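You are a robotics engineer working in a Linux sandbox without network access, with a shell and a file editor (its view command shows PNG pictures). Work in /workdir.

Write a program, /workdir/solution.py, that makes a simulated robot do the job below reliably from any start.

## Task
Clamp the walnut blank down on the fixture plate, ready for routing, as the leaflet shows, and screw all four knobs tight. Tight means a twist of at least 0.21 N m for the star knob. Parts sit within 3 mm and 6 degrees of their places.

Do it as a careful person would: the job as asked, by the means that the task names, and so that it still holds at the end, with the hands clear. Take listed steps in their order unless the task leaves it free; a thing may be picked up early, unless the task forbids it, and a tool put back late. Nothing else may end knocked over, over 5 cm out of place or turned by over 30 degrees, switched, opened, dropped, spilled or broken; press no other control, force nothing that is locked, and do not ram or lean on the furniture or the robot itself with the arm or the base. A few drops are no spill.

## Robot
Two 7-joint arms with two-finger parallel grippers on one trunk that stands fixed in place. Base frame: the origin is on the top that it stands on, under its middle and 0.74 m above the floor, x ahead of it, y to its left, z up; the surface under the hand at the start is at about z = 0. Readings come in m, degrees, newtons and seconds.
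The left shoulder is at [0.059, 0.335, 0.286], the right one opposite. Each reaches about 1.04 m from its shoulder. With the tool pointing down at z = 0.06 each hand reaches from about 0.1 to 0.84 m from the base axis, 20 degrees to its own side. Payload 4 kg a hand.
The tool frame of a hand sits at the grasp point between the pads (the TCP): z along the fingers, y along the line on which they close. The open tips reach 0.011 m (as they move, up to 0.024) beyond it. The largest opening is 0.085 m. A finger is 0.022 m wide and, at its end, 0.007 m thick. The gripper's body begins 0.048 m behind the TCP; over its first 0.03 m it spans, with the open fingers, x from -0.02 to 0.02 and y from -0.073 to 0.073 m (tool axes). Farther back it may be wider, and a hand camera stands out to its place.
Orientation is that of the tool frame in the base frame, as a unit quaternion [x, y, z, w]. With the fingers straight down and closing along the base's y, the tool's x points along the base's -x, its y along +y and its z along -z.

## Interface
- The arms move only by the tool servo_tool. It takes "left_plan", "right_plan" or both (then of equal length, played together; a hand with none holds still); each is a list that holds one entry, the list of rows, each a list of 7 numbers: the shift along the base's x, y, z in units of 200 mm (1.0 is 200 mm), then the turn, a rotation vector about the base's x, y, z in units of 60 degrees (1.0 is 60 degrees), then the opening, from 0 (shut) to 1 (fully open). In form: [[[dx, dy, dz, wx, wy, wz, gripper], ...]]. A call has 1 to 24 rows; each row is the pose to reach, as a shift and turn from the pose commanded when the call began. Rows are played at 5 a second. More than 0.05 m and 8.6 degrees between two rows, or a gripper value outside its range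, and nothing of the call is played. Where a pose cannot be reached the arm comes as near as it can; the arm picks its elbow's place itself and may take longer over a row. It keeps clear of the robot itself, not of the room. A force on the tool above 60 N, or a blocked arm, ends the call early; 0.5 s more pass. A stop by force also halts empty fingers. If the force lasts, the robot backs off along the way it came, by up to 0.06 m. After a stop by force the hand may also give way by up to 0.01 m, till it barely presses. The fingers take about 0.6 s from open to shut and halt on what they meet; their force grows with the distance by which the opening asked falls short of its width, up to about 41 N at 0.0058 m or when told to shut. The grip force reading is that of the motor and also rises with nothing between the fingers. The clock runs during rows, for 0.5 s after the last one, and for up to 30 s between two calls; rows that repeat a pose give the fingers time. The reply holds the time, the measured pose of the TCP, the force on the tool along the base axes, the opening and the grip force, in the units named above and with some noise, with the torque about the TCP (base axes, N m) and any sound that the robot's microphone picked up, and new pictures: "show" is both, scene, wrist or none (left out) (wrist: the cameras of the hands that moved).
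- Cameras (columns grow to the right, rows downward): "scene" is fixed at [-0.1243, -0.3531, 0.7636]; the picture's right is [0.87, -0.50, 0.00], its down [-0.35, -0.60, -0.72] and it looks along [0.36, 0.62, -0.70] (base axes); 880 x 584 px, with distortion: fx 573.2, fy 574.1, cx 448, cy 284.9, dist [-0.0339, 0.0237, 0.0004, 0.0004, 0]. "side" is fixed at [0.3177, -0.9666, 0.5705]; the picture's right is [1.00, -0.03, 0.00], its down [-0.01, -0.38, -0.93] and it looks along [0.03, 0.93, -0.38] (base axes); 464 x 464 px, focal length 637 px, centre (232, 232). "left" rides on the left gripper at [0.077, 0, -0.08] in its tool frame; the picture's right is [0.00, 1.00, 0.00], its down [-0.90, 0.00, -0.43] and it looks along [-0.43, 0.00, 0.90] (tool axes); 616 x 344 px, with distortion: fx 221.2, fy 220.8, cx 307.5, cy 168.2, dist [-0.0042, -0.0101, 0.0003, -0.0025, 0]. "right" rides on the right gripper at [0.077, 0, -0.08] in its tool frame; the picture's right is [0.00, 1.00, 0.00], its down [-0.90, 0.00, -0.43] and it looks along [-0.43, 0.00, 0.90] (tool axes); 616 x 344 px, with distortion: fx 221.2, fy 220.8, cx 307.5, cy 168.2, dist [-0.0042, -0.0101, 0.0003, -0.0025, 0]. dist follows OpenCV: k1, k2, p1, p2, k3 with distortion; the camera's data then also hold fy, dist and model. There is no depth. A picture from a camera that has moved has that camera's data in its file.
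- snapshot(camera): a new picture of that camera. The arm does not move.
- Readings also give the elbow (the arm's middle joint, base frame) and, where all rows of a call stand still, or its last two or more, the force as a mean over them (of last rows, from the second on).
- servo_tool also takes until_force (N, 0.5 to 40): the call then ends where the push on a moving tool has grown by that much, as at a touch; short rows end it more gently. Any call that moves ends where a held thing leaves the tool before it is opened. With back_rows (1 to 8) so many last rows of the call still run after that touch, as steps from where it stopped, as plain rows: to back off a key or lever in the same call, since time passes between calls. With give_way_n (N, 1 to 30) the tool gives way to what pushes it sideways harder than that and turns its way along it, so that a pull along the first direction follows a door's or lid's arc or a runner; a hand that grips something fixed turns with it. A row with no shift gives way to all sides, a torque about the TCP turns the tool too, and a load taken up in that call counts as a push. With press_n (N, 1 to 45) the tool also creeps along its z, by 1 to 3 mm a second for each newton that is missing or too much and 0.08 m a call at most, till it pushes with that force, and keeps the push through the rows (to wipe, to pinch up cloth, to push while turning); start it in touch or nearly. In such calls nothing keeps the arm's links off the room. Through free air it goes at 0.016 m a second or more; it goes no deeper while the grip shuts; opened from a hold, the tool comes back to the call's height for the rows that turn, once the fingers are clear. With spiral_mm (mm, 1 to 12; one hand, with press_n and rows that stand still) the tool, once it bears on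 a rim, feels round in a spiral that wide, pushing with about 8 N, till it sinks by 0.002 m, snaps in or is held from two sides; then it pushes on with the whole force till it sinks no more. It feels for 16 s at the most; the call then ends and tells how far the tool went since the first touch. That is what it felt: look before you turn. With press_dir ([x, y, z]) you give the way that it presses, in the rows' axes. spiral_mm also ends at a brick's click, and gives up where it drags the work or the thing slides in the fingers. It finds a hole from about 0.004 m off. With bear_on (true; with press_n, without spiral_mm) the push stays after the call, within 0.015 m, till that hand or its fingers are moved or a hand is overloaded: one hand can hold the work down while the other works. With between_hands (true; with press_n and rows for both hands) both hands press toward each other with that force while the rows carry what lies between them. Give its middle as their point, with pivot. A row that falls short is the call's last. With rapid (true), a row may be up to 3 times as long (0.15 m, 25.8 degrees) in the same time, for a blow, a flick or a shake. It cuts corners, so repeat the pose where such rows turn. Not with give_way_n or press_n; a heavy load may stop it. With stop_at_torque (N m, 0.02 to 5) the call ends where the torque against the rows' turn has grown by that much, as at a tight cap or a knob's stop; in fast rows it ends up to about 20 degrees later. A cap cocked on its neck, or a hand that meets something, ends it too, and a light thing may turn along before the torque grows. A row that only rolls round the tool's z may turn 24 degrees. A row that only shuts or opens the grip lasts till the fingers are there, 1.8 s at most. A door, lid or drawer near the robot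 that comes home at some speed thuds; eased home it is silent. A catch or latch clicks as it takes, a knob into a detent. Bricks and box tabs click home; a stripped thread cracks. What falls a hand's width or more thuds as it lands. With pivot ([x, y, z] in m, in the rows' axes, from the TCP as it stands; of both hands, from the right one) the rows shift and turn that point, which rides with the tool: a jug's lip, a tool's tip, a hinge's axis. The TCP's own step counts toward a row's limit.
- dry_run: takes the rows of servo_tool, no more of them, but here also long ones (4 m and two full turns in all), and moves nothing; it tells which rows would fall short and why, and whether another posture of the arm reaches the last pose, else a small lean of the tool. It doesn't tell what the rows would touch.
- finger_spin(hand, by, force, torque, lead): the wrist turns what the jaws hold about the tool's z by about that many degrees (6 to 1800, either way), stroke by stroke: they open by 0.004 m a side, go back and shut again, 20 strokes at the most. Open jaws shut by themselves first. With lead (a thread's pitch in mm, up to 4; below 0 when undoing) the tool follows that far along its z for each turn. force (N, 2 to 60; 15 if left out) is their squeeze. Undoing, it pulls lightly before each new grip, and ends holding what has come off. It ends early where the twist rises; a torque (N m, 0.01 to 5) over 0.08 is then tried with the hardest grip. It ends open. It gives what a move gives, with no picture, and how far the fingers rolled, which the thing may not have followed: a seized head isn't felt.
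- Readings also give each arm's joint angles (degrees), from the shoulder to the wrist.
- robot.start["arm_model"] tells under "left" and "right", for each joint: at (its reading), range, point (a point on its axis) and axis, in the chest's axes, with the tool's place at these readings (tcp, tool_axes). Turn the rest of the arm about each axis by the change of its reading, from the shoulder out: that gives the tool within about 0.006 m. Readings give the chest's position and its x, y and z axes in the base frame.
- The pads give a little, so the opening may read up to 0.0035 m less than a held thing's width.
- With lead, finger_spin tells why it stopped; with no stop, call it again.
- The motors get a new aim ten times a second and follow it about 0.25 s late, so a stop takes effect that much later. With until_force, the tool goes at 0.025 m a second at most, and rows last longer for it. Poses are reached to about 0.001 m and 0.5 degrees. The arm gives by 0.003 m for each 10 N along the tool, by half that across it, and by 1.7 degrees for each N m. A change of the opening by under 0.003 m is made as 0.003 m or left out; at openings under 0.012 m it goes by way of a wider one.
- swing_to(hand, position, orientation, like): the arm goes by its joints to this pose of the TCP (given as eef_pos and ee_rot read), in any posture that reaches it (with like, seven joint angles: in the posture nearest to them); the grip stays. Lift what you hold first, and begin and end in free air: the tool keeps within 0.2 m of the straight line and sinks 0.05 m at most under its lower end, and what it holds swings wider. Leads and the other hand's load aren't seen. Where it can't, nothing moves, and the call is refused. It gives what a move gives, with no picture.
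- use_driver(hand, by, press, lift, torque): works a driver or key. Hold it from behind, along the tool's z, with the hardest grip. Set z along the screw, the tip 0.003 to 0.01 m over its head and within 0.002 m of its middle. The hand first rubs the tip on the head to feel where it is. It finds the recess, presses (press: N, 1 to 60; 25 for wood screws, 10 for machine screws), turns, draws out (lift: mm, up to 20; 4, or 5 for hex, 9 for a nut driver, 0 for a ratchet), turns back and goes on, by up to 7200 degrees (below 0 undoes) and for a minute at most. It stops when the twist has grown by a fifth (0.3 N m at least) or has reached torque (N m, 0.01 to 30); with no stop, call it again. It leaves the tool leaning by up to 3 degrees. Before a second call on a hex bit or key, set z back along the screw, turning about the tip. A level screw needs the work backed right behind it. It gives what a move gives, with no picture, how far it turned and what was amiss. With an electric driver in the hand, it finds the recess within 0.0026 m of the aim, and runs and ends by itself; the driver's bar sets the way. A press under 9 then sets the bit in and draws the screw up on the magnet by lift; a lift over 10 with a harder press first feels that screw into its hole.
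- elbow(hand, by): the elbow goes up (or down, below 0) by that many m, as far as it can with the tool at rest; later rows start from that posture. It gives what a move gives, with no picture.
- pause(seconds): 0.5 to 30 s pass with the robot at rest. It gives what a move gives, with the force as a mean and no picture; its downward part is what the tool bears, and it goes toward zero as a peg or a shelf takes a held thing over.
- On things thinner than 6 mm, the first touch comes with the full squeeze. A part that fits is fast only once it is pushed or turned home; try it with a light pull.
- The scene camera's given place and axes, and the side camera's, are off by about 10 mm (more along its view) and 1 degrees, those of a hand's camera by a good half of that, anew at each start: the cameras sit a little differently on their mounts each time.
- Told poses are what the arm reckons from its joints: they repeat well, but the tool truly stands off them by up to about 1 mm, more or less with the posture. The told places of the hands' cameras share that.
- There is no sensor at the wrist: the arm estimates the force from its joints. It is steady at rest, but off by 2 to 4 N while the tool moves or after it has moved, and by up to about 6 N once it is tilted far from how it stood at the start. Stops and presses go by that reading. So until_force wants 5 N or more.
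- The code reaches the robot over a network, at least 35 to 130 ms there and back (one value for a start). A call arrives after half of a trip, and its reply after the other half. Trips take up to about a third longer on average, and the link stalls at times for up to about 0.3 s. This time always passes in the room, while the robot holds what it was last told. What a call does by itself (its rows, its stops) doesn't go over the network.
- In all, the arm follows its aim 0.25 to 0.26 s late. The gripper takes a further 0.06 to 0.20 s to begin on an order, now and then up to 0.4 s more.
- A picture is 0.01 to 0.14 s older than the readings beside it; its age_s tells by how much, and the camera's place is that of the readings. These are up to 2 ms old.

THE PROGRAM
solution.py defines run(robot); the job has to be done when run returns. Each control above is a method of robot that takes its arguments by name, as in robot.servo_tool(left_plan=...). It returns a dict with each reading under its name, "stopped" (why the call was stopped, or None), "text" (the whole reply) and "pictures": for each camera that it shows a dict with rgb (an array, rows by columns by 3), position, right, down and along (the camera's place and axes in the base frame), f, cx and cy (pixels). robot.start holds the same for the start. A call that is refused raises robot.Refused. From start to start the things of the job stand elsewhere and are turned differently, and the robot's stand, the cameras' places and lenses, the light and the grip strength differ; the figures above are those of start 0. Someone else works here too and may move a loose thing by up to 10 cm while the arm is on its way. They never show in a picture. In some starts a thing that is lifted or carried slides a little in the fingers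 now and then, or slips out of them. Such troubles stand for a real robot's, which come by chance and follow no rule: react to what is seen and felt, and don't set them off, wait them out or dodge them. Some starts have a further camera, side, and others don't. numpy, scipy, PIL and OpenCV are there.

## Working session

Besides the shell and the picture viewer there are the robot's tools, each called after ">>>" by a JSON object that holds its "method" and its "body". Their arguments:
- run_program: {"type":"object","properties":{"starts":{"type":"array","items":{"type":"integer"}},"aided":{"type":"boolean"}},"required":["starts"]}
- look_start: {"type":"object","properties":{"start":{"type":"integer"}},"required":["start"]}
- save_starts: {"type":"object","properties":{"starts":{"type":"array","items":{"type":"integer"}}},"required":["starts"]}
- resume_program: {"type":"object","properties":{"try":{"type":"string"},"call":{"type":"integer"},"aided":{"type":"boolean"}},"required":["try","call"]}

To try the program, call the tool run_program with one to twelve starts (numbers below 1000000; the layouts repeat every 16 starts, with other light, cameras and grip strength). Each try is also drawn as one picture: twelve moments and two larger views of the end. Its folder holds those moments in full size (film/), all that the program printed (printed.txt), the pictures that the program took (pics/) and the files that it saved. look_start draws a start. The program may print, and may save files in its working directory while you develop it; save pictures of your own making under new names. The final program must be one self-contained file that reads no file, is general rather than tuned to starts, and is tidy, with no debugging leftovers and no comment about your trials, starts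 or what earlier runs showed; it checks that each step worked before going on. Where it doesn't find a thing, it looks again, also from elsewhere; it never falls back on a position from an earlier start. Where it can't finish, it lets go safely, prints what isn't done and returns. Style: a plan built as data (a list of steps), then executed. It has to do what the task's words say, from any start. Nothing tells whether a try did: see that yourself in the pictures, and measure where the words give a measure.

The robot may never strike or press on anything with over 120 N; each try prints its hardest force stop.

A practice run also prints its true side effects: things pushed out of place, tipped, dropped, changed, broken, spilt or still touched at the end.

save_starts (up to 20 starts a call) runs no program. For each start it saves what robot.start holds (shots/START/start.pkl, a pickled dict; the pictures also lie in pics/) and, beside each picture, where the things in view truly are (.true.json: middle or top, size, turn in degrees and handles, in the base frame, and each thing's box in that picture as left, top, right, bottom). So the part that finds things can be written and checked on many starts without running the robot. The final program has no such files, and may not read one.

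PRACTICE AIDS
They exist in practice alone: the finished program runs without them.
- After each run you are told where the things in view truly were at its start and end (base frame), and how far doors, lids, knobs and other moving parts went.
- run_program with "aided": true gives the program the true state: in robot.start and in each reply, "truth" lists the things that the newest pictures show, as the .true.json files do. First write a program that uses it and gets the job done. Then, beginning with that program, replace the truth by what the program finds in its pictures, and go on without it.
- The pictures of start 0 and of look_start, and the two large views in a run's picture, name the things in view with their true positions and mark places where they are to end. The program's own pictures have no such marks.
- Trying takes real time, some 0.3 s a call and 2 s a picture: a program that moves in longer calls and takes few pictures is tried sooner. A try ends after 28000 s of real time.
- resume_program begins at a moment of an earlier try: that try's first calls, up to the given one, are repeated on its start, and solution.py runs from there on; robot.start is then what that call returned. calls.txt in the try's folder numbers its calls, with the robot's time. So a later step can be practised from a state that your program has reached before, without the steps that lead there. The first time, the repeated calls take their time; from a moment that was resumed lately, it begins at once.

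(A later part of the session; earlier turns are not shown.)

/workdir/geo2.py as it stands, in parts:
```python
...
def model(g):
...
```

View /workdir/v/a.png

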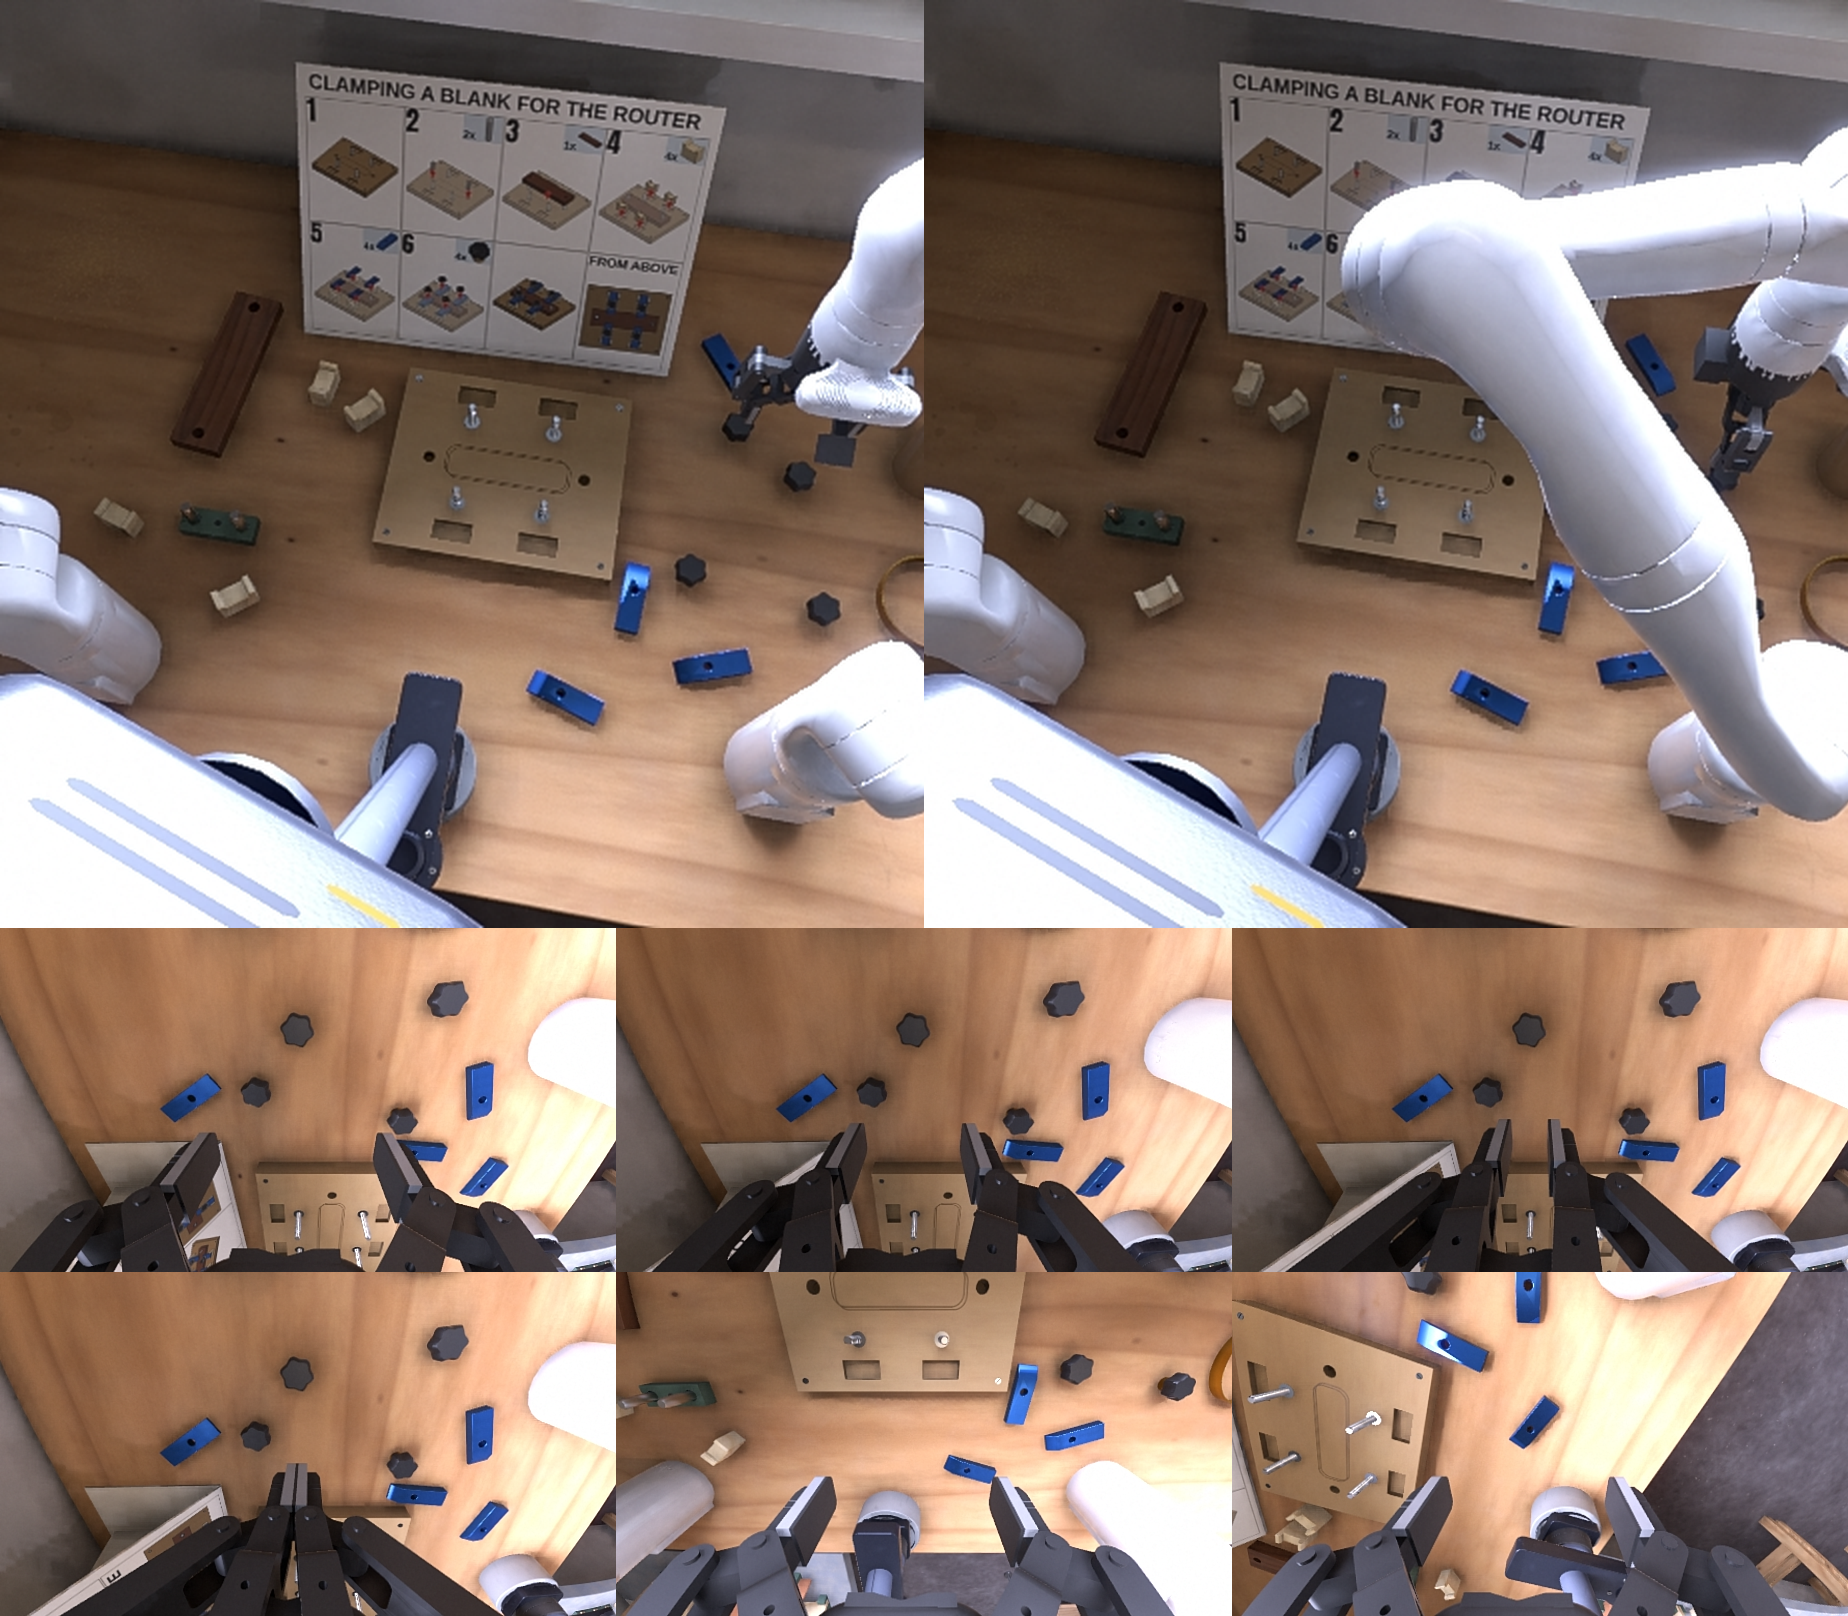

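View /workdir/runs/006_start8/film.png

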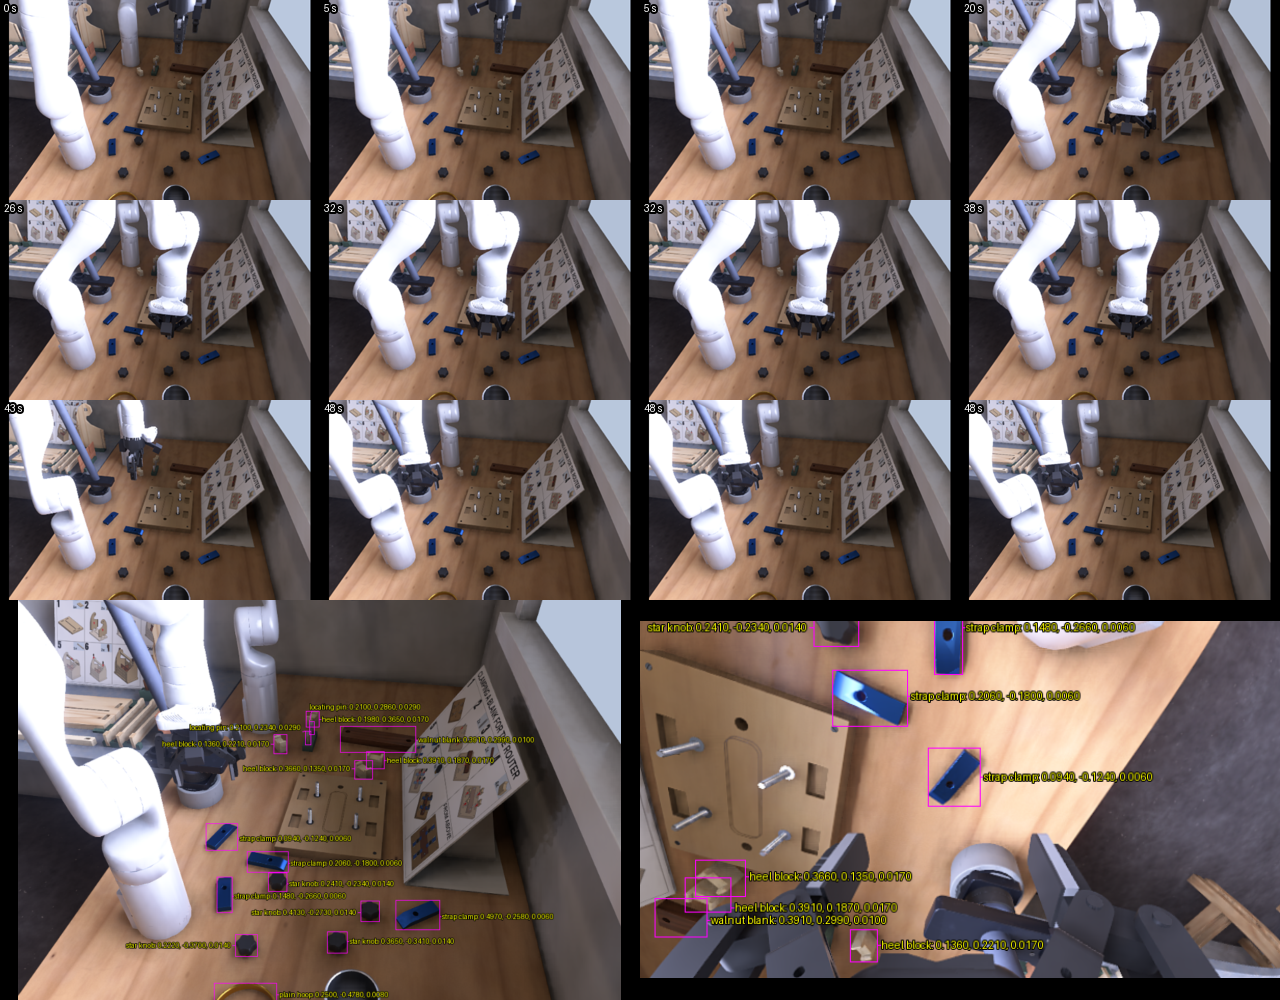

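```bash
cd /workdir; mkdir -p src; cat > src/a_base.py <<'E'
"""Clamp the walnut blank on the fixture plate: pins, blank, heel blocks, straps, knobs.

Poses are 4x4 matrices in the base frame, lengths are metres, and angles are
radians unless a name or a comment says degrees.
"""
import itertools
from dataclasses import dataclass, field

import cv2
import numpy as np
from scipy.optimize import least_squares
from scipy.spatial import ConvexHull
from scipy.spatial.transform import Rotation

MM = 0.001
DEG = np.pi / 180
HANDS = ("left", "right")
UP = np.array([0.0, 0.0, 1.0])


class Trouble(Exception):
    """A step did not go as planned."""


# ---------------------------------------------------------------- poses

def pose(position=(0, 0, 0), rotation=None):
    out = np.eye(4)
    out[:3, 3] = position
    if rotation is not None:
        out[:3, :3] = rotation
    return out


def turn(vector):
    return Rotation.from_rotvec(vector).as_matrix()


def turn_vector(rotation):
    return Rotation.from_matrix(rotation).as_rotvec()


def flat_pose(x, y, z=0.0, yaw=0.0):
    return pose((x, y, z), turn(UP * yaw))


def inverse(frame):
    return pose(-frame[:3, :3].T @ frame[:3, 3], frame[:3, :3].T)


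def carry(frame, points):
    return np.asarray(points) @ frame[:3, :3].T + frame[:3, 3]


def shifted(frame, by):
    return pose(frame[:3, 3] + by, frame[:3, :3])


def raised(frame, height):
    return shifted(frame, UP * height)


def nudged(frame, step):
    """The frame after a small shift and turn (six numbers) along its own axes."""
    return frame @ pose(step[:3], turn(step[3:]))


def difference(frame, other):
    """The six numbers that nudge frame onto other."""
    between = inverse(frame) @ other
    return np.r_[between[:3, 3], turn_vector(between[:3, :3])]


def flat_distance(a, b):
    return float(np.linalg.norm(a[:2, 3] - b[:2, 3]))


def unit(vectors):
    return vectors / np.maximum(np.linalg.norm(vectors, axis=-1, keepdims=True), 1e-12)


def wrap(angle):
    return (angle + np.pi) % (2 * np.pi) - np.pi


def pointing_down(yaw, tilt=0.0):
    """Tool axes with the fingers down, turned about the upright and leaning about the closing line."""
    return turn(UP * yaw) @ turn([0, tilt, 0]) @ np.diag([-1.0, 1.0, -1.0])


# ---------------------------------------------------------------- kinematics

class Chain:
    """The joints of one arm, solved for many poses at once with the elbow upright."""

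    FREE = [0, 1, 3, 4, 5, 6]

    def __init__(self, model, chest):
        self.home = np.radians(model["at"])
        self.limits = np.radians(model["range"])
        self.points = np.array(model["point"]) + chest
        self.axes = unit(np.array(model["axis"]))
        axes = Rotation.from_matrix(np.array(model["tool_axes"]).T).as_matrix()
        self.tool = pose(np.array(model["tcp"]) + chest, axes)
        self.shoulder = np.r_[self.points[0, :2], self.points[1, 2]]
        self.upper = np.linalg.norm(self.points[3] - self.points[1])
        self.fore = np.linalg.norm(self.points[5] - self.points[3])
        self.hand = np.linalg.norm(self.tool[:3, 3] - self.points[5])

    def forward(self, joints):
        """Tool poses, and each joint's point and axis, for rows of joint angles."""
        joints = np.atleast_2d(joints)
        frame = np.tile(np.eye(4), (len(joints), 1, 1))
        points, axes = [], []
        for k, (point, axis) in enumerate(zip(self.points, self.axes)):
            points.append(frame[:, :3, :3] @ point + frame[:, :3, 3])
            axes.append(frame[:, :3, :3] @ axis)
            step = np.tile(np.eye(4), (len(joints), 1, 1))
            step[:, :3, :3] = turn(np.outer(joints[:, k] - self.home[k], axis))
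            step[:, :3, 3] = point - step[:, :3, :3] @ point
            frame = frame @ step
        return frame @ self.tool, np.stack(points, 1), np.stack(axes, 1)

    def solve(self, tools):
        """Joint angles for the tool poses, and how far (radians) each stays inside its limits."""
        tools = np.asarray(tools).reshape(-1, 4, 4)
        wrist = tools[:, :3, 3] - self.hand * tools[:, :3, 2] - self.shoulder
        reach = np.clip(np.linalg.norm(wrist, axis=1), 0.15, self.upper + self.fore - 0.002)
        bend = np.arccos((reach ** 2 - self.upper ** 2 - self.fore ** 2) / (2 * self.upper * self.fore))
        lean = np.arctan2(np.hypot(wrist[:, 0], wrist[:, 1]), wrist[:, 2])
        joints = np.zeros((len(tools), 7))
        joints[:, 0] = np.arctan2(wrist[:, 1], wrist[:, 0]) * self.axes[0, 2]
        joints[:, 1] = lean - np.arctan2(self.fore * np.sin(bend), self.upper + self.fore * np.cos(bend))
        joints[:, 3] = bend
        joints[:, 5] = np.maximum(np.pi - joints[:, 1] - bend, 0.5)
        now, _, axes = self.forward(joints)
        sine = np.sum(np.cross(now[:, :3, 0], tools[:, :3, 0]) * axes[:, 6], 1)
        joints[:, 6] = np.arctan2(sine, np.sum(now[:, :3, 0] * tools[:, :3, 0], 1))
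        for _ in range(10):
            now, points, axes = self.forward(joints)
            miss = np.c_[tools[:, :3, 3] - now[:, :3, 3],
                         turn_vector(tools[:, :3, :3] @ now[:, :3, :3].transpose(0, 2, 1))]
            slopes = np.concatenate([np.cross(axes, now[:, None, :3, 3] - points), axes], 2)[:, self.FREE]
            normal = slopes @ slopes.transpose(0, 2, 1) + 1e-5 * np.eye(6)
            step = np.linalg.solve(normal, slopes @ miss[..., None])[..., 0]
            joints[:, self.FREE] += np.clip(step, -0.5, 0.5)
        joints = wrap(joints)
        room = np.minimum(joints - self.limits[:, 0], self.limits[:, 1] - joints).min(1)
        room = np.minimum(room, np.minimum(joints[:, 3], joints[:, 5]) - 15 * DEG)
        return joints, np.where(np.linalg.norm(miss, axis=1) < 1e-3, room, -1.0)
E
cat src/a_base.py > solution.py; cat >> solution.py <<'E'

import pickle,time
def run(robot):
    st=robot.start
    ch={h:Chain(st['arm_model'][h],np.array(st['chest position'])) for h in HANDS}
    log=[dict(hand='start',**st)]
    last=[st]
    def swing(h,T):
        q,room=ch[h].solve(T)
        if room[0]<0: print('no ik',T[:3,3]); return
        t=time.time()
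        try: r=robot.swing_to(hand=h,position=list(T[:3,3]),orientation=list(Rotation.from_matrix(T[:3,:3]).as_quat()),like=list(np.degrees(q[0])))
        except robot.Refused as e: print('refused',e); return
        print(h,np.round(T[:3,3],2),'dq',np.round(np.degrees(q[0])-last[0][h+'_joint angles']),'err',np.round(np.degrees(q[0])-r[h+'_joint angles'],1),'dt %.1f real %.1f'%(r['t']-last[0]['t'],time.time()-t),r['stopped'])
        last[0]=r
    def pic(h):
        t=time.time()
        r=robot.servo_tool(**{h+'_plan':[[[0,0,0,0,0,0,1]]]},show='wrist')
        log.append(dict(hand=h,**r)); print('pic dt %.1f real %.1f'%(r['t']-last[0]['t'],time.time()-t)); last[0]=r
    swing('right',pose((0.25,-0.45,0.38),pointing_down(100*DEG)))
    for p,yaw,tilt in (((0.33,0.40,0.36),180,15),((0.35,0.22,0.36),-110,15),((0.33,0.1,0.34),100,15),((0.27,0.25,0.34),180,0)):
        swing('left',pose(p,pointing_down(yaw*DEG,tilt*DEG))); pic('left')
    swing('left',pose((0.27,0.40,0.38),pointing_down(180*DEG)))
    for p,yaw,tilt in (((0.36,-0.42,0.34),160,15),((0.36,-0.22,0.34),100,15),((0.33,-0.08,0.34),-100,15),((0.27,-0.18,0.34),180,0)):
        swing('right',pose(p,pointing_down(yaw*DEG,tilt*DEG))); pic('right')
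    for d in ([0.15,0.1,-0.1,0,0,90],[-0.15,-0.1,0.1,0,0,-90]):
        n=11
        r=robot.servo_tool(right_plan=[[[*(np.array(d[:3])/0.2*k/n),*(np.array(d[3:])/60*k/n),1] for k in range(1,n+1)]],show='none')
        print(r['right_joint angles'],r['t']-last[0]['t']);last[0]=r
    pickle.dump(log,open('log.pkl','wb'))
E
python3 - <<'E'
exec(open('src/a_base.py').read())
import pickle,time
st=pickle.load(open('shots/0/start.pkl','rb'))
for h in HANDS:
    c=Chain(st['arm_model'][h],np.array(st['chest position']))
    print(c.upper,c.fore,c.hand)
    for p,yaw,tilt in (((0.33,0.40,0.36),180,15),((0.35,0.22,0.36),-110,15),((0.33,0.1,0.34),100,15),((0.27,0.25,0.34),180,0),((0.36,-0.42,0.34),160,15),((0.27,-0.18,0.34),180,0),((0.25,-0.45,0.38),100,0),((0.27,0.40,0.38),180,0)):
        q,r=c.solve(pose(p,pointing_down(yaw*DEG,tilt*DEG)));print(h,p,np.round(np.degrees(q[0])),np.degrees(r))
E
```

```text
0.42081528014082376 0.3144114819786326 0.3095001615508463
left (0.33, 0.4, 0.36) [-21. -15.   0. 111.  -6.  70.  22.] [33.77394806]
left (0.35, 0.22, 0.36) [  35.    1.    0.   97.   15.   85. -107.] [31.61921574]
left (0.33, 0.1, 0.34) [ 30.  -1.   0. 104. -12.  68.  53.] [41.24709241]
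left (0.27, 0.25, 0.34) [ 20. -12.   0. 111.  -0.  81. -20.] [34.37060716]
left (0.36, -0.42, 0.34) [ 76.  61.   0.   9.  20. 110. -47.] [-57.29577951]
left (0.27, -0.18, 0.34) [ 67.  34.   0.  53.  -0.  93. -67.] [24.0574091]
left (0.25, -0.45, 0.38) [ 76.  60.   0.   9.  -4. 112.  -0.] [-57.29577951]
left (0.27, 0.4, 0.38) [-19. -13.   0. 104.  -0.  89.  19.] [28.27446185]
0.4207836617550638 0.314453382872565 0.30950003231017603
right (0.33, 0.4, 0.36) [ 77.  60.   0.   9.  10. 111. -80.] [-57.29577951]
right (0.35, 0.22, 0.36) [61. 33.  0. 53. -2. 79.  9.] [38.19333479]
right (0.33, 0.1, 0.34) [  63.   37.    0.   49.    9.  105. -142.] [11.6106664]
right (0.27, 0.25, 0.34) [ 70.  48.   0.  26.   0. 105. -70.] [11.4420319]
right (0.36, -0.42, 0.34) [-16. -10.   0. 111.   1.  64.  -5.] [33.53441151]
right (0.27, -0.18, 0.34) [ 35.  -7.   0. 107.   0.  80. -35.] [36.90802997]
right (0.25, -0.45, 0.38) [-33. -12.   0. 104.   0.  89. -47.] [28.38819823]
right (0.27, 0.4, 0.38) [ 74.  58.   0.   9.  -0. 113. -74.] [-57.29577951]
```

>>> {"method": "run_program", "body": {"starts": [17,26,30,21]}}

```text
start 17: the program ran to its end; ended at 76 s after 20 calls; force stops 0; side effects: none; picture: runs/007_start17/film.png
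truly, at the start (base frame, m): locating pin middle [0.21, 0.286, 0.029], turned -90.0 degrees; locating pin middle [0.21, 0.234, 0.029], turned -90.0 degrees; walnut blank middle [0.343, 0.337, 0.01], turned 18.0 degrees; heel block middle [0.072, 0.055, 0.017], turned -160.0 degrees; strap clamp middle [0.23, -0.238, 0.006], turned -58.0 degrees; heel block middle [0.07, 0.112, 0.017], turned 33.0 degrees; strap clamp middle [0.114, -0.176, 0.006], turned 39.0 degrees; heel block middle [0.515, 0.257, 0.017], turned -157.0 degrees; strap clamp middle [0.113, -0.03, 0.006], turned 74.0 degrees; heel block middle [0.185, 0.144, 0.017], turned -87.0 degrees; strap clamp middle [0.357, -0.196, 0.006], turned -102.0 degrees; star knob middle [0.382, -0.349, 0.014], turned -79.0 degrees; star knob middle [0.202, -0.344, 0.014], turned 43.0 degrees; star knob middle [0.296, -0.342, 0.014], turned 47.0 degrees; star knob middle [0.563, -0.296, 0.014], turned 77.0 degrees; steel liner middle [0.4, -0.478, 0.064], turned -90.0 degrees
truly, at the end (base frame, m): locating pin middle [0.21, 0.286, 0.029], turned -90.0 degrees; locating pin middle [0.21, 0.234, 0.029], turned -90.0 degrees; walnut blank middle [0.343, 0.337, 0.01], turned 18.0 degrees; heel block middle [0.072, 0.055, 0.017], turned -160.0 degrees; strap clamp middle [0.23, -0.238, 0.006], turned -58.0 degrees; heel block middle [0.07, 0.112, 0.017], turned 33.0 degrees; strap clamp middle [0.114, -0.176, 0.006], turned 39.0 degrees; heel block middle [0.515, 0.257, 0.017], turned -157.0 degrees; strap clamp middle [0.113, -0.03, 0.006], turned 74.0 degrees; heel block middle [0.185, 0.144, 0.017], turned -87.0 degrees; strap clamp middle [0.357, -0.196, 0.006], turned -102.0 degrees; star knob middle [0.382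, -0.349, 0.014], turned -79.0 degrees; star knob middle [0.202, -0.344, 0.014], turned 43.0 degrees; star knob middle [0.296, -0.342, 0.014], turned 47.0 degrees; star knob middle [0.563, -0.296, 0.014], turned 77.0 degrees; fixture leaflet middle [0.548, 0.002, 0.133], turned -88.0 degrees
right [ 0.25 -0.45  0.38] dq [   5.  -49.   79.   14.  -36.    5. -184.] err [ 0.8 -0.1  0.9  0.1 -0.   0.   0. ] dt 10.0 real 7.7 None
left [0.33 0.4  0.36] dq [ -42.  -26.   20.   24.   -9.  -13. -117.] err [-1.   0.  -0.6  0.  -0.4 -0.   0.5] dt 6.7 real 6.3 None
pic dt 0.8 real 4.6
left [0.35 0.22 0.36] dq [  54.   17.   -1.  -14.   20.   15. -128.] err [15.9 -0.5 16.4  0.3 -0.4 -0.1  0.3] dt 7.3 real 6.1 None
pic dt 0.8 real 4.0
left [0.33 0.1  0.34] dq [ 11.  -3.  16.   7. -27. -17. 160.] err [15.5 -0.5 15.3  0.6  0.1 -0.4 -0. ] dt 8.9 real 7.0 None
pic dt 0.8 real 3.4
left [0.27 0.25 0.34] dq [  6. -11.  15.   7.  12.  13. -74.] err [ 1.1 -0.1  0.7  0.1  0.2 -0.  -0.2] dt 4.5 real 3.5 None
pic dt 0.8 real 4.3
left [0.27 0.4  0.38] dq [-38.  -1.   1.  -7.   0.   8.  39.] err [-0.3 -0.  -0.2  0.1  0.  -0.   0.2] dt 2.8 real 2.4 None
right [ 0.36 -0.42  0.34] dq [ 17.   2.   1.   8.   1. -25.  43.] err [ 0.7 -0.1  0.5  0.2  0.2 -0.3 -0.1] dt 3.0 real 2.4 None
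pic dt 0.8 real 4.2
right [ 0.36 -0.22  0.34] dq [  50.   15.    0.  -14.   13.   20. -111.] err [ 4.8 -0.1  5.2  0.2 -0.3 -0.2  0.3] dt 6.3 real 5.3 None
pic dt 0.9 real 3.6
right [ 0.33 -0.08  0.34] dq [  5.  -5.   5.   5. -26. -17. 166.] err [12.1 -0.4 12.1  0.4 -0.1 -0.2  0.4] dt 9.1 real 6.8 None
pic dt 0.8 real 3.5
right [ 0.27 -0.18  0.34] dq [ 14.  -8.  12.   5.  12.  12. -85.] err [ 2.3 -0.   1.9  0.   0.4 -0.  -0.5] dt 5.1 real 4.0 None
pic dt 0.8 real 3.7
[30.8, 21.4, -5.4, 92.9, 2.3, 66.0, 53.4] 3.0999999999999943
[34.9, -7.3, -0.2, 107.2, -0.1, 79.8, -35.4] 2.799999999999997

start 26: the program ran to its end; ended at 75 s after 20 calls; force stops 0; side effects: none; picture: runs/007_start26/film.png
truly, at the start (base frame, m): locating pin middle [0.21, 0.186, 0.029], turned -90.0 degrees; locating pin middle [0.21, 0.134, 0.029], turned -90.0 degrees; walnut blank middle [0.36, 0.056, 0.01], turned -7.0 degrees; heel block middle [0.129, 0.265, 0.017], turned -4.0 degrees; strap clamp middle [0.287, -0.326, 0.006], turned -17.0 degrees; heel block middle [0.507, 0.229, 0.017], turned -131.0 degrees; strap clamp middle [0.251, -0.481, 0.006], turned 118.0 degrees; heel block middle [0.416, 0.237, 0.017], turned 55.0 degrees; strap clamp middle [0.369, -0.497, 0.006], turned -89.0 degrees; heel block middle [0.261, 0.157, 0.017], turned 170.0 degrees; strap clamp middle [0.444, -0.063, 0.006], turned -11.0 degrees; star knob middle [0.347, -0.414, 0.014], turned 113.0 degrees; star knob middle [0.144, -0.141, 0.014], turned 168.0 degrees; star knob middle [0.229, -0.396, 0.014], turned -167.0 degrees; star knob middle [0.445, -0.192, 0.014], turned -104.0 degrees; fixture leaflet middle [0.584, -0.13, 0.133], turned -90.0 degrees
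truly, at the end (base frame, m): locating pin middle [0.21, 0.186, 0.029], turned -90.0 degrees; locating pin middle [0.21, 0.134, 0.029], turned -90.0 degrees; walnut blank middle [0.36, 0.056, 0.01], turned -7.0 degrees; heel block middle [0.129, 0.265, 0.017], turned -4.0 degrees; strap clamp middle [0.287, -0.326, 0.006], turned -17.0 degrees; heel block middle [0.507, 0.229, 0.017], turned -131.0 degrees; strap clamp middle [0.251, -0.481, 0.006], turned 118.0 degrees; heel block middle [0.416, 0.237, 0.017], turned 55.0 degrees; strap clamp middle [0.369, -0.497, 0.006], turned -89.0 degrees; heel block middle [0.261, 0.157, 0.017], turned 170.0 degrees; strap clamp middle [0.444, -0.063, 0.006], turned -11.0 degrees; star knob middle [0.347, -0.414, 0.014], turned 113.0 degrees; star knob middle [0.144, -0.141, 0.014], turned 168.0 degrees; star knob middle [0.229, -0.396, 0.014], turned -167.0 degrees; star knob middle [0.445, -0.192, 0.014], turned -104.0 degrees; fixture leaflet middle [0.584, -0.13, 0.133], turned -90.0 degrees
right [ 0.25 -0.45  0.38] dq [  -2.  -46.   71.   18.  -32.    5. -186.] err [ 1.7 -0.1  1.5  0.  -0.  -0.1 -0.2] dt 10.1 real 7.6 None
left [0.33 0.4  0.36] dq [ -43.  -27.   20.   25.  -10.  -12. -116.] err [-1.8 -0.1 -1.3 -0.  -0.5  0.   0.7] dt 6.6 real 6.2 None
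pic dt 0.8 real 3.6
left [0.35 0.22 0.36] dq [  54.   17.   -1.  -14.   20.   15. -128.] err [10.8 -0.5 11.3  0.5 -0.4 -0.2  0.6] dt 7.2 real 6.2 None
pic dt 0.8 real 3.6
left [0.33 0.1  0.34] dq [  6.  -3.  11.   7. -27. -17. 160.] err [10.3 -0.5 10.3  0.5  0.  -0.2  0.2] dt 8.9 real 6.6 None
pic dt 0.7 real 3.8
left [0.27 0.25 0.34] dq [  1. -11.  10.   7.  12.  13. -74.] err [ 1.4  0.   1.1 -0.   0.3  0.1 -0.6] dt 4.5 real 3.7 None
pic dt 0.8 real 4.2
left [0.27 0.4  0.38] dq [-38.  -1.   1.  -7.   0.   8.  39.] err [ 0.1  0.  -0.1  0.1  0.1  0.  -0.5] dt 2.8 real 2.5 None
right [ 0.36 -0.42  0.34] dq [ 18.   2.   2.   8.   1. -25.  43.] err [ 1.4  0.   1.   0.   0.5 -0.1 -0.6] dt 2.9 real 2.4 None
pic dt 0.8 real 4.3
right [ 0.36 -0.22  0.34] dq [  51.   15.    1.  -14.   13.   20. -112.] err [ 1.8 -0.1  2.1  0.2 -0.2 -0.2  0.1] dt 6.3 real 4.8 None
pic dt 0.8 real 2.9
right [ 0.33 -0.08  0.34] dq [  2.  -5.   2.   5. -26. -17. 165.] err [ 9.1 -0.4  9.4  0.5 -0.3 -0.2  0.3] dt 9.1 real 6.9 None
pic dt 0.8 real 3.0
right [ 0.27 -0.18  0.34] dq [ 11.  -8.   9.   5.  11.  12. -85.] err [ 2.5 -0.   2.1 -0.1  0.2  0.1 -0.5] dt 5.1 real 3.9 None
pic dt 0.8 real 3.5
[30.5, 21.6, -5.6, 92.6, 2.2, 66.1, 53.4] 2.799999999999997
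[34.6, -7.4, -0.4, 107.3, -0.2, 79.8, -35.0] 2.8000000000000114

start 30: the program ran to its end; ended at 74 s after 20 calls; force stops 0; side effects: none; picture: runs/007_start30/film.png
truly, at the start (base frame, m): locating pin middle [0.26, 0.736, 0.029], turned -90.0 degrees; locating pin middle [0.26, 0.684, 0.029], turned -90.0 degrees; walnut blank middle [0.395, 0.603, 0.01], turned 180.0 degrees; heel block middle [0.065, 0.655, 0.017], turned -97.0 degrees; strap clamp middle [0.083, 0.15, 0.006], turned 51.0 degrees; heel block middle [0.318, 0.725, 0.017], turned 105.0 degrees; strap clamp middle [0.118, 0.24, 0.006], turned 50.0 degrees; heel block middle [0.219, 0.594, 0.017], turned -89.0 degrees; strap clamp middle [0.172, 0.386, 0.006], turned -158.0 degrees; heel block middle [0.344, 0.804, 0.017], turned -103.0 degrees; strap clamp middle [0.544, 0.178, 0.006], turned -111.0 degrees; star knob middle [0.323, 0.263, 0.014], turned -100.0 degrees; star knob middle [0.359, 0.208, 0.014], turned 147.0 degrees; star knob middle [0.374, 0.115, 0.014], turned 4.0 degrees; star knob middle [0.461, 0.192, 0.014], turned -16.0 degrees; steel liner middle [0.45, -0.028, 0.064], turned -90.0 degrees
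truly, at the end (base frame, m): locating pin middle [0.26, 0.736, 0.029], turned -90.0 degrees; locating pin middle [0.26, 0.684, 0.029], turned -90.0 degrees; walnut blank middle [0.395, 0.603, 0.01], turned 180.0 degrees; heel block middle [0.065, 0.655, 0.017], turned -97.0 degrees; strap clamp middle [0.083, 0.15, 0.006], turned 51.0 degrees; heel block middle [0.318, 0.725, 0.017], turned 105.0 degrees; strap clamp middle [0.118, 0.24, 0.006], turned 50.0 degrees; heel block middle [0.219, 0.594, 0.017], turned -89.0 degrees; strap clamp middle [0.172, 0.386, 0.006], turned -158.0 degrees; heel block middle [0.344, 0.804, 0.017], turned -103.0 degrees; strap clamp middle [0.544, 0.178, 0.006], turned -111.0 degrees; star knob middle [0.323, 0.263, 0.014], turned -100.0 degrees; star knob middle [0.359, 0.208, 0.014], turned 147.0 degrees; star knob middle [0.374, 0.115, 0.014], turned 4.0 degrees; star knob middle [0.461, 0.192, 0.014], turned -16.0 degrees; pale stave middle [0.263, -0.145, 0.067], turned -180.0 degrees
right [ 0.25 -0.45  0.38] dq [ -83.  -36.   -2.   33.    1.    3. -178.] err [ 0.3  0.   0.2 -0.   0.1  0.   0. ] dt 9.7 real 7.5 None
left [0.33 0.4  0.36] dq [ 55. -40. -21.  29.   3.  -4. 105.] err [ 0.3 -0.   0.3 -0.1  0.  -0.  -0.1] dt 6.0 real 5.7 None
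pic dt 0.8 real 2.9
left [0.35 0.22 0.36] dq [  56.   17.    0.  -14.   20.   15. -129.] err [12.8 -0.6 13.1  0.5 -0.3 -0.3  0. ] dt 7.1 real 5.8 None
pic dt 0.8 real 3.1
left [0.33 0.1  0.34] dq [  8.  -3.  13.   7. -27. -17. 160.] err [12.3 -0.3 12.1  0.6  0.1 -0.3 -0.1] dt 8.8 real 6.8 None
pic dt 1.0 real 3.6
left [0.27 0.25 0.34] dq [  3. -11.  12.   7.  12.  13. -74.] err [ 1.4  0.1  1.3 -0.1  0.1  0.3 -0.3] dt 4.5 real 3.7 None
pic dt 0.7 real 3.8
left [0.27 0.4  0.38] dq [-38.  -1.   1.  -7.   0.   8.  39.] err [-0.4  0.3 -0.2 -0.2 -0.1  0.2  0.1] dt 2.8 real 2.7 None
right [ 0.36 -0.42  0.34] dq [ 17.   2.   0.   8.   1. -25.  43.] err [-0.3 -0.  -0.1 -0.  -0.2 -0.   0.4] dt 2.9 real 2.2 None
pic dt 0.7 real 5.0
right [ 0.36 -0.22  0.34] dq [  49.   15.   -0.  -14.   12.   20. -110.] err [ 3.9 -0.3  4.5  0.1 -0.6 -0.   0.7] dt 6.3 real 4.8 None
pic dt 0.8 real 3.1
right [ 0.33 -0.08  0.34] dq [  4.  -5.   4.   5. -26. -17. 166.] err [11.5 -0.3 11.4  0.1  0.1  0.1 -0. ] dt 9.1 real 7.1 None
pic dt 0.7 real 3.1
right [ 0.27 -0.18  0.34] dq [ 13.  -7.  11.   5.  12.  13. -85.] err [ 2.2 -0.2  2.   0.1  0.2 -0.2 -0.2] dt 5.1 real 4.0 None
pic dt 0.7 real 3.5
[30.8, 21.5, -5.4, 92.6, 2.3, 66.2, 53.2] 2.799999999999997
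[34.8, -7.2, -0.4, 107.1, 0.1, 80.0, -35.3] 2.700000000000003

start 21: the program ran to its end; ended at 76 s after 20 calls; force stops 0; side effects: none; picture: runs/007_start21/film.png
truly, at the start (base frame, m): locating pin middle [0.21, 0.286, 0.029], turned -90.0 degrees; locating pin middle [0.21, 0.234, 0.029], turned -90.0 degrees; walnut blank middle [0.34, 0.172, 0.01], turned 1.0 degrees; heel block middle [0.157, 0.076, 0.017], turned -101.0 degrees; strap clamp middle [0.082, -0.003, 0.006], turned 179.0 degrees; heel block middle [0.162, 0.231, 0.017], turned 119.0 degrees; strap clamp middle [0.284, -0.21, 0.006], turned -155.0 degrees; heel block middle [0.296, 0.414, 0.017], turned 13.0 degrees; strap clamp middle [0.15, -0.083, 0.006], turned -65.0 degrees; heel block middle [0.292, 0.274, 0.017], turned 8.0 degrees; strap clamp middle [0.44, 0.029, 0.006], turned 176.0 degrees; star knob middle [0.139, -0.002, 0.014], turned 146.0 degrees; star knob middle [0.604, -0.341, 0.014], turned -113.0 degrees; star knob middle [0.544, -0.31, 0.014], turned -73.0 degrees; star knob middle [0.364, -0.332, 0.014], turned 33.0 degrees; fixture leaflet middle [0.575, -0.033, 0.133], turned -91.0 degrees
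truly, at the end (base frame, m): locating pin middle [0.21, 0.286, 0.029], turned -90.0 degrees; locating pin middle [0.21, 0.234, 0.029], turned -90.0 degrees; walnut blank middle [0.34, 0.172, 0.01], turned 1.0 degrees; heel block middle [0.157, 0.076, 0.017], turned -101.0 degrees; strap clamp middle [0.082, -0.003, 0.006], turned 179.0 degrees; heel block middle [0.162, 0.231, 0.017], turned 119.0 degrees; strap clamp middle [0.284, -0.21, 0.006], turned -155.0 degrees; heel block middle [0.296, 0.414, 0.017], turned 13.0 degrees; strap clamp middle [0.15, -0.083, 0.006], turned -65.0 degrees; heel block middle [0.292, 0.274, 0.017], turned 8.0 degrees; strap clamp middle [0.44, 0.029, 0.006], turned 176.0 degrees; star knob middle [0.139, -0.002, 0.014], turned 146.0 degrees; star knob middle [0.604, -0.341, 0.014], turned -113.0 degrees; star knob middle [0.544, -0.31, 0.014], turned -73.0 degrees; star knob middle [0.364, -0.332, 0.014], turned 33.0 degrees; fixture leaflet middle [0.575, -0.033, 0.133], turned -91.0 degrees
right [ 0.25 -0.45  0.38] dq [ -25.  -31.   44.   17.  -13.    9. -190.] err [ 2.7 -0.   1.9 -0.   0.5  0.1 -0.9] dt 10.3 real 8.2 None
left [0.33 0.4  0.36] dq [ -14.  -31.   34.   11.  -15.    2. -128.] err [-0.7  0.1 -0.4 -0.1 -0.4  0.1  0.1] dt 7.2 real 6.7 None
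pic dt 0.8 real 5.0
left [0.35 0.22 0.36] dq [  55.   17.   -0.  -14.   20.   16. -128.] err [10.4 -0.4 10.6  0.2 -0.1 -0.1 -0. ] dt 7.2 real 5.5 None
pic dt 0.8 real 3.3
left [0.33 0.1  0.34] dq [  6.  -3.  11.   7. -27. -17. 160.] err [ 9.8 -0.5  9.8  0.6  0.  -0.4  0.3] dt 8.8 real 7.1 None
pic dt 0.8 real 3.2
left [0.27 0.25 0.34] dq [ -0. -11.  10.   7.  12.  13. -74.] err [ 3.5  0.   2.4  0.   0.7  0.2 -1.2] dt 4.5 real 3.5 None
pic dt 0.8 real 4.8
left [0.27 0.4  0.38] dq [-36.  -1.   2.  -7.   1.   8.  38.] err [-0.1  0.1 -0.5 -0.   0.2  0.1 -0.4] dt 2.8 real 2.4 None
right [ 0.36 -0.42  0.34] dq [ 19.   2.   2.   8.   2. -25.  42.] err [ 1.7 -0.2  1.7  0.3  0.1 -0.2  0. ] dt 2.9 real 2.4 None
pic dt 0.8 real 3.9
right [ 0.36 -0.22  0.34] dq [  51.   15.    2.  -14.   13.   20. -111.] err [ 2.8 -0.1  3.1  0.1 -0.2 -0.1  0.4] dt 6.3 real 4.8 None
pic dt 0.8 real 3.5
right [ 0.33 -0.08  0.34] dq [  3.  -5.   3.   5. -26. -17. 166.] err [10.  -0.4 10.1  0.4 -0.1 -0.1  0.1] dt 9.1 real 6.5 None
pic dt 0.8 real 3.6
right [ 0.27 -0.18  0.34] dq [ 12.  -8.  10.   5.  12.  13. -85.] err [ 2.2 -0.1  2.   0.   0.1  0.1 -0.1] dt 5.0 real 3.7 None
pic dt 0.8 real 3.7
[30.4, 21.5, -5.9, 92.8, 2.5, 65.9, 53.1] 2.799999999999997
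[34.5, -7.0, -0.9, 106.9, 0.1, 80.1, -35.6] 3.0
```

```bash
cd /workdir; ls runs
```

```text
002_start9
003_start0
004_start0
005_start0
006_start8
007_start17
007_start21
007_start26
007_start30
```

```bash
cd /workdir; python3 - <<'E'
import pickle
from PIL import Image
M=Image.new('RGB',(1848,344*4))
for r,s in enumerate((17,26,30,21)):
    log=pickle.load(open(f'runs/007_start{s}/log.pkl','rb'))
    for k,i in enumerate((1,4,6)):
        M.paste(Image.fromarray(log[i]['pictures'][log[i]['hand']]['rgb']),(k*616,r*344))
M.save('v/a.png')
E
```

```text
(no output)
```

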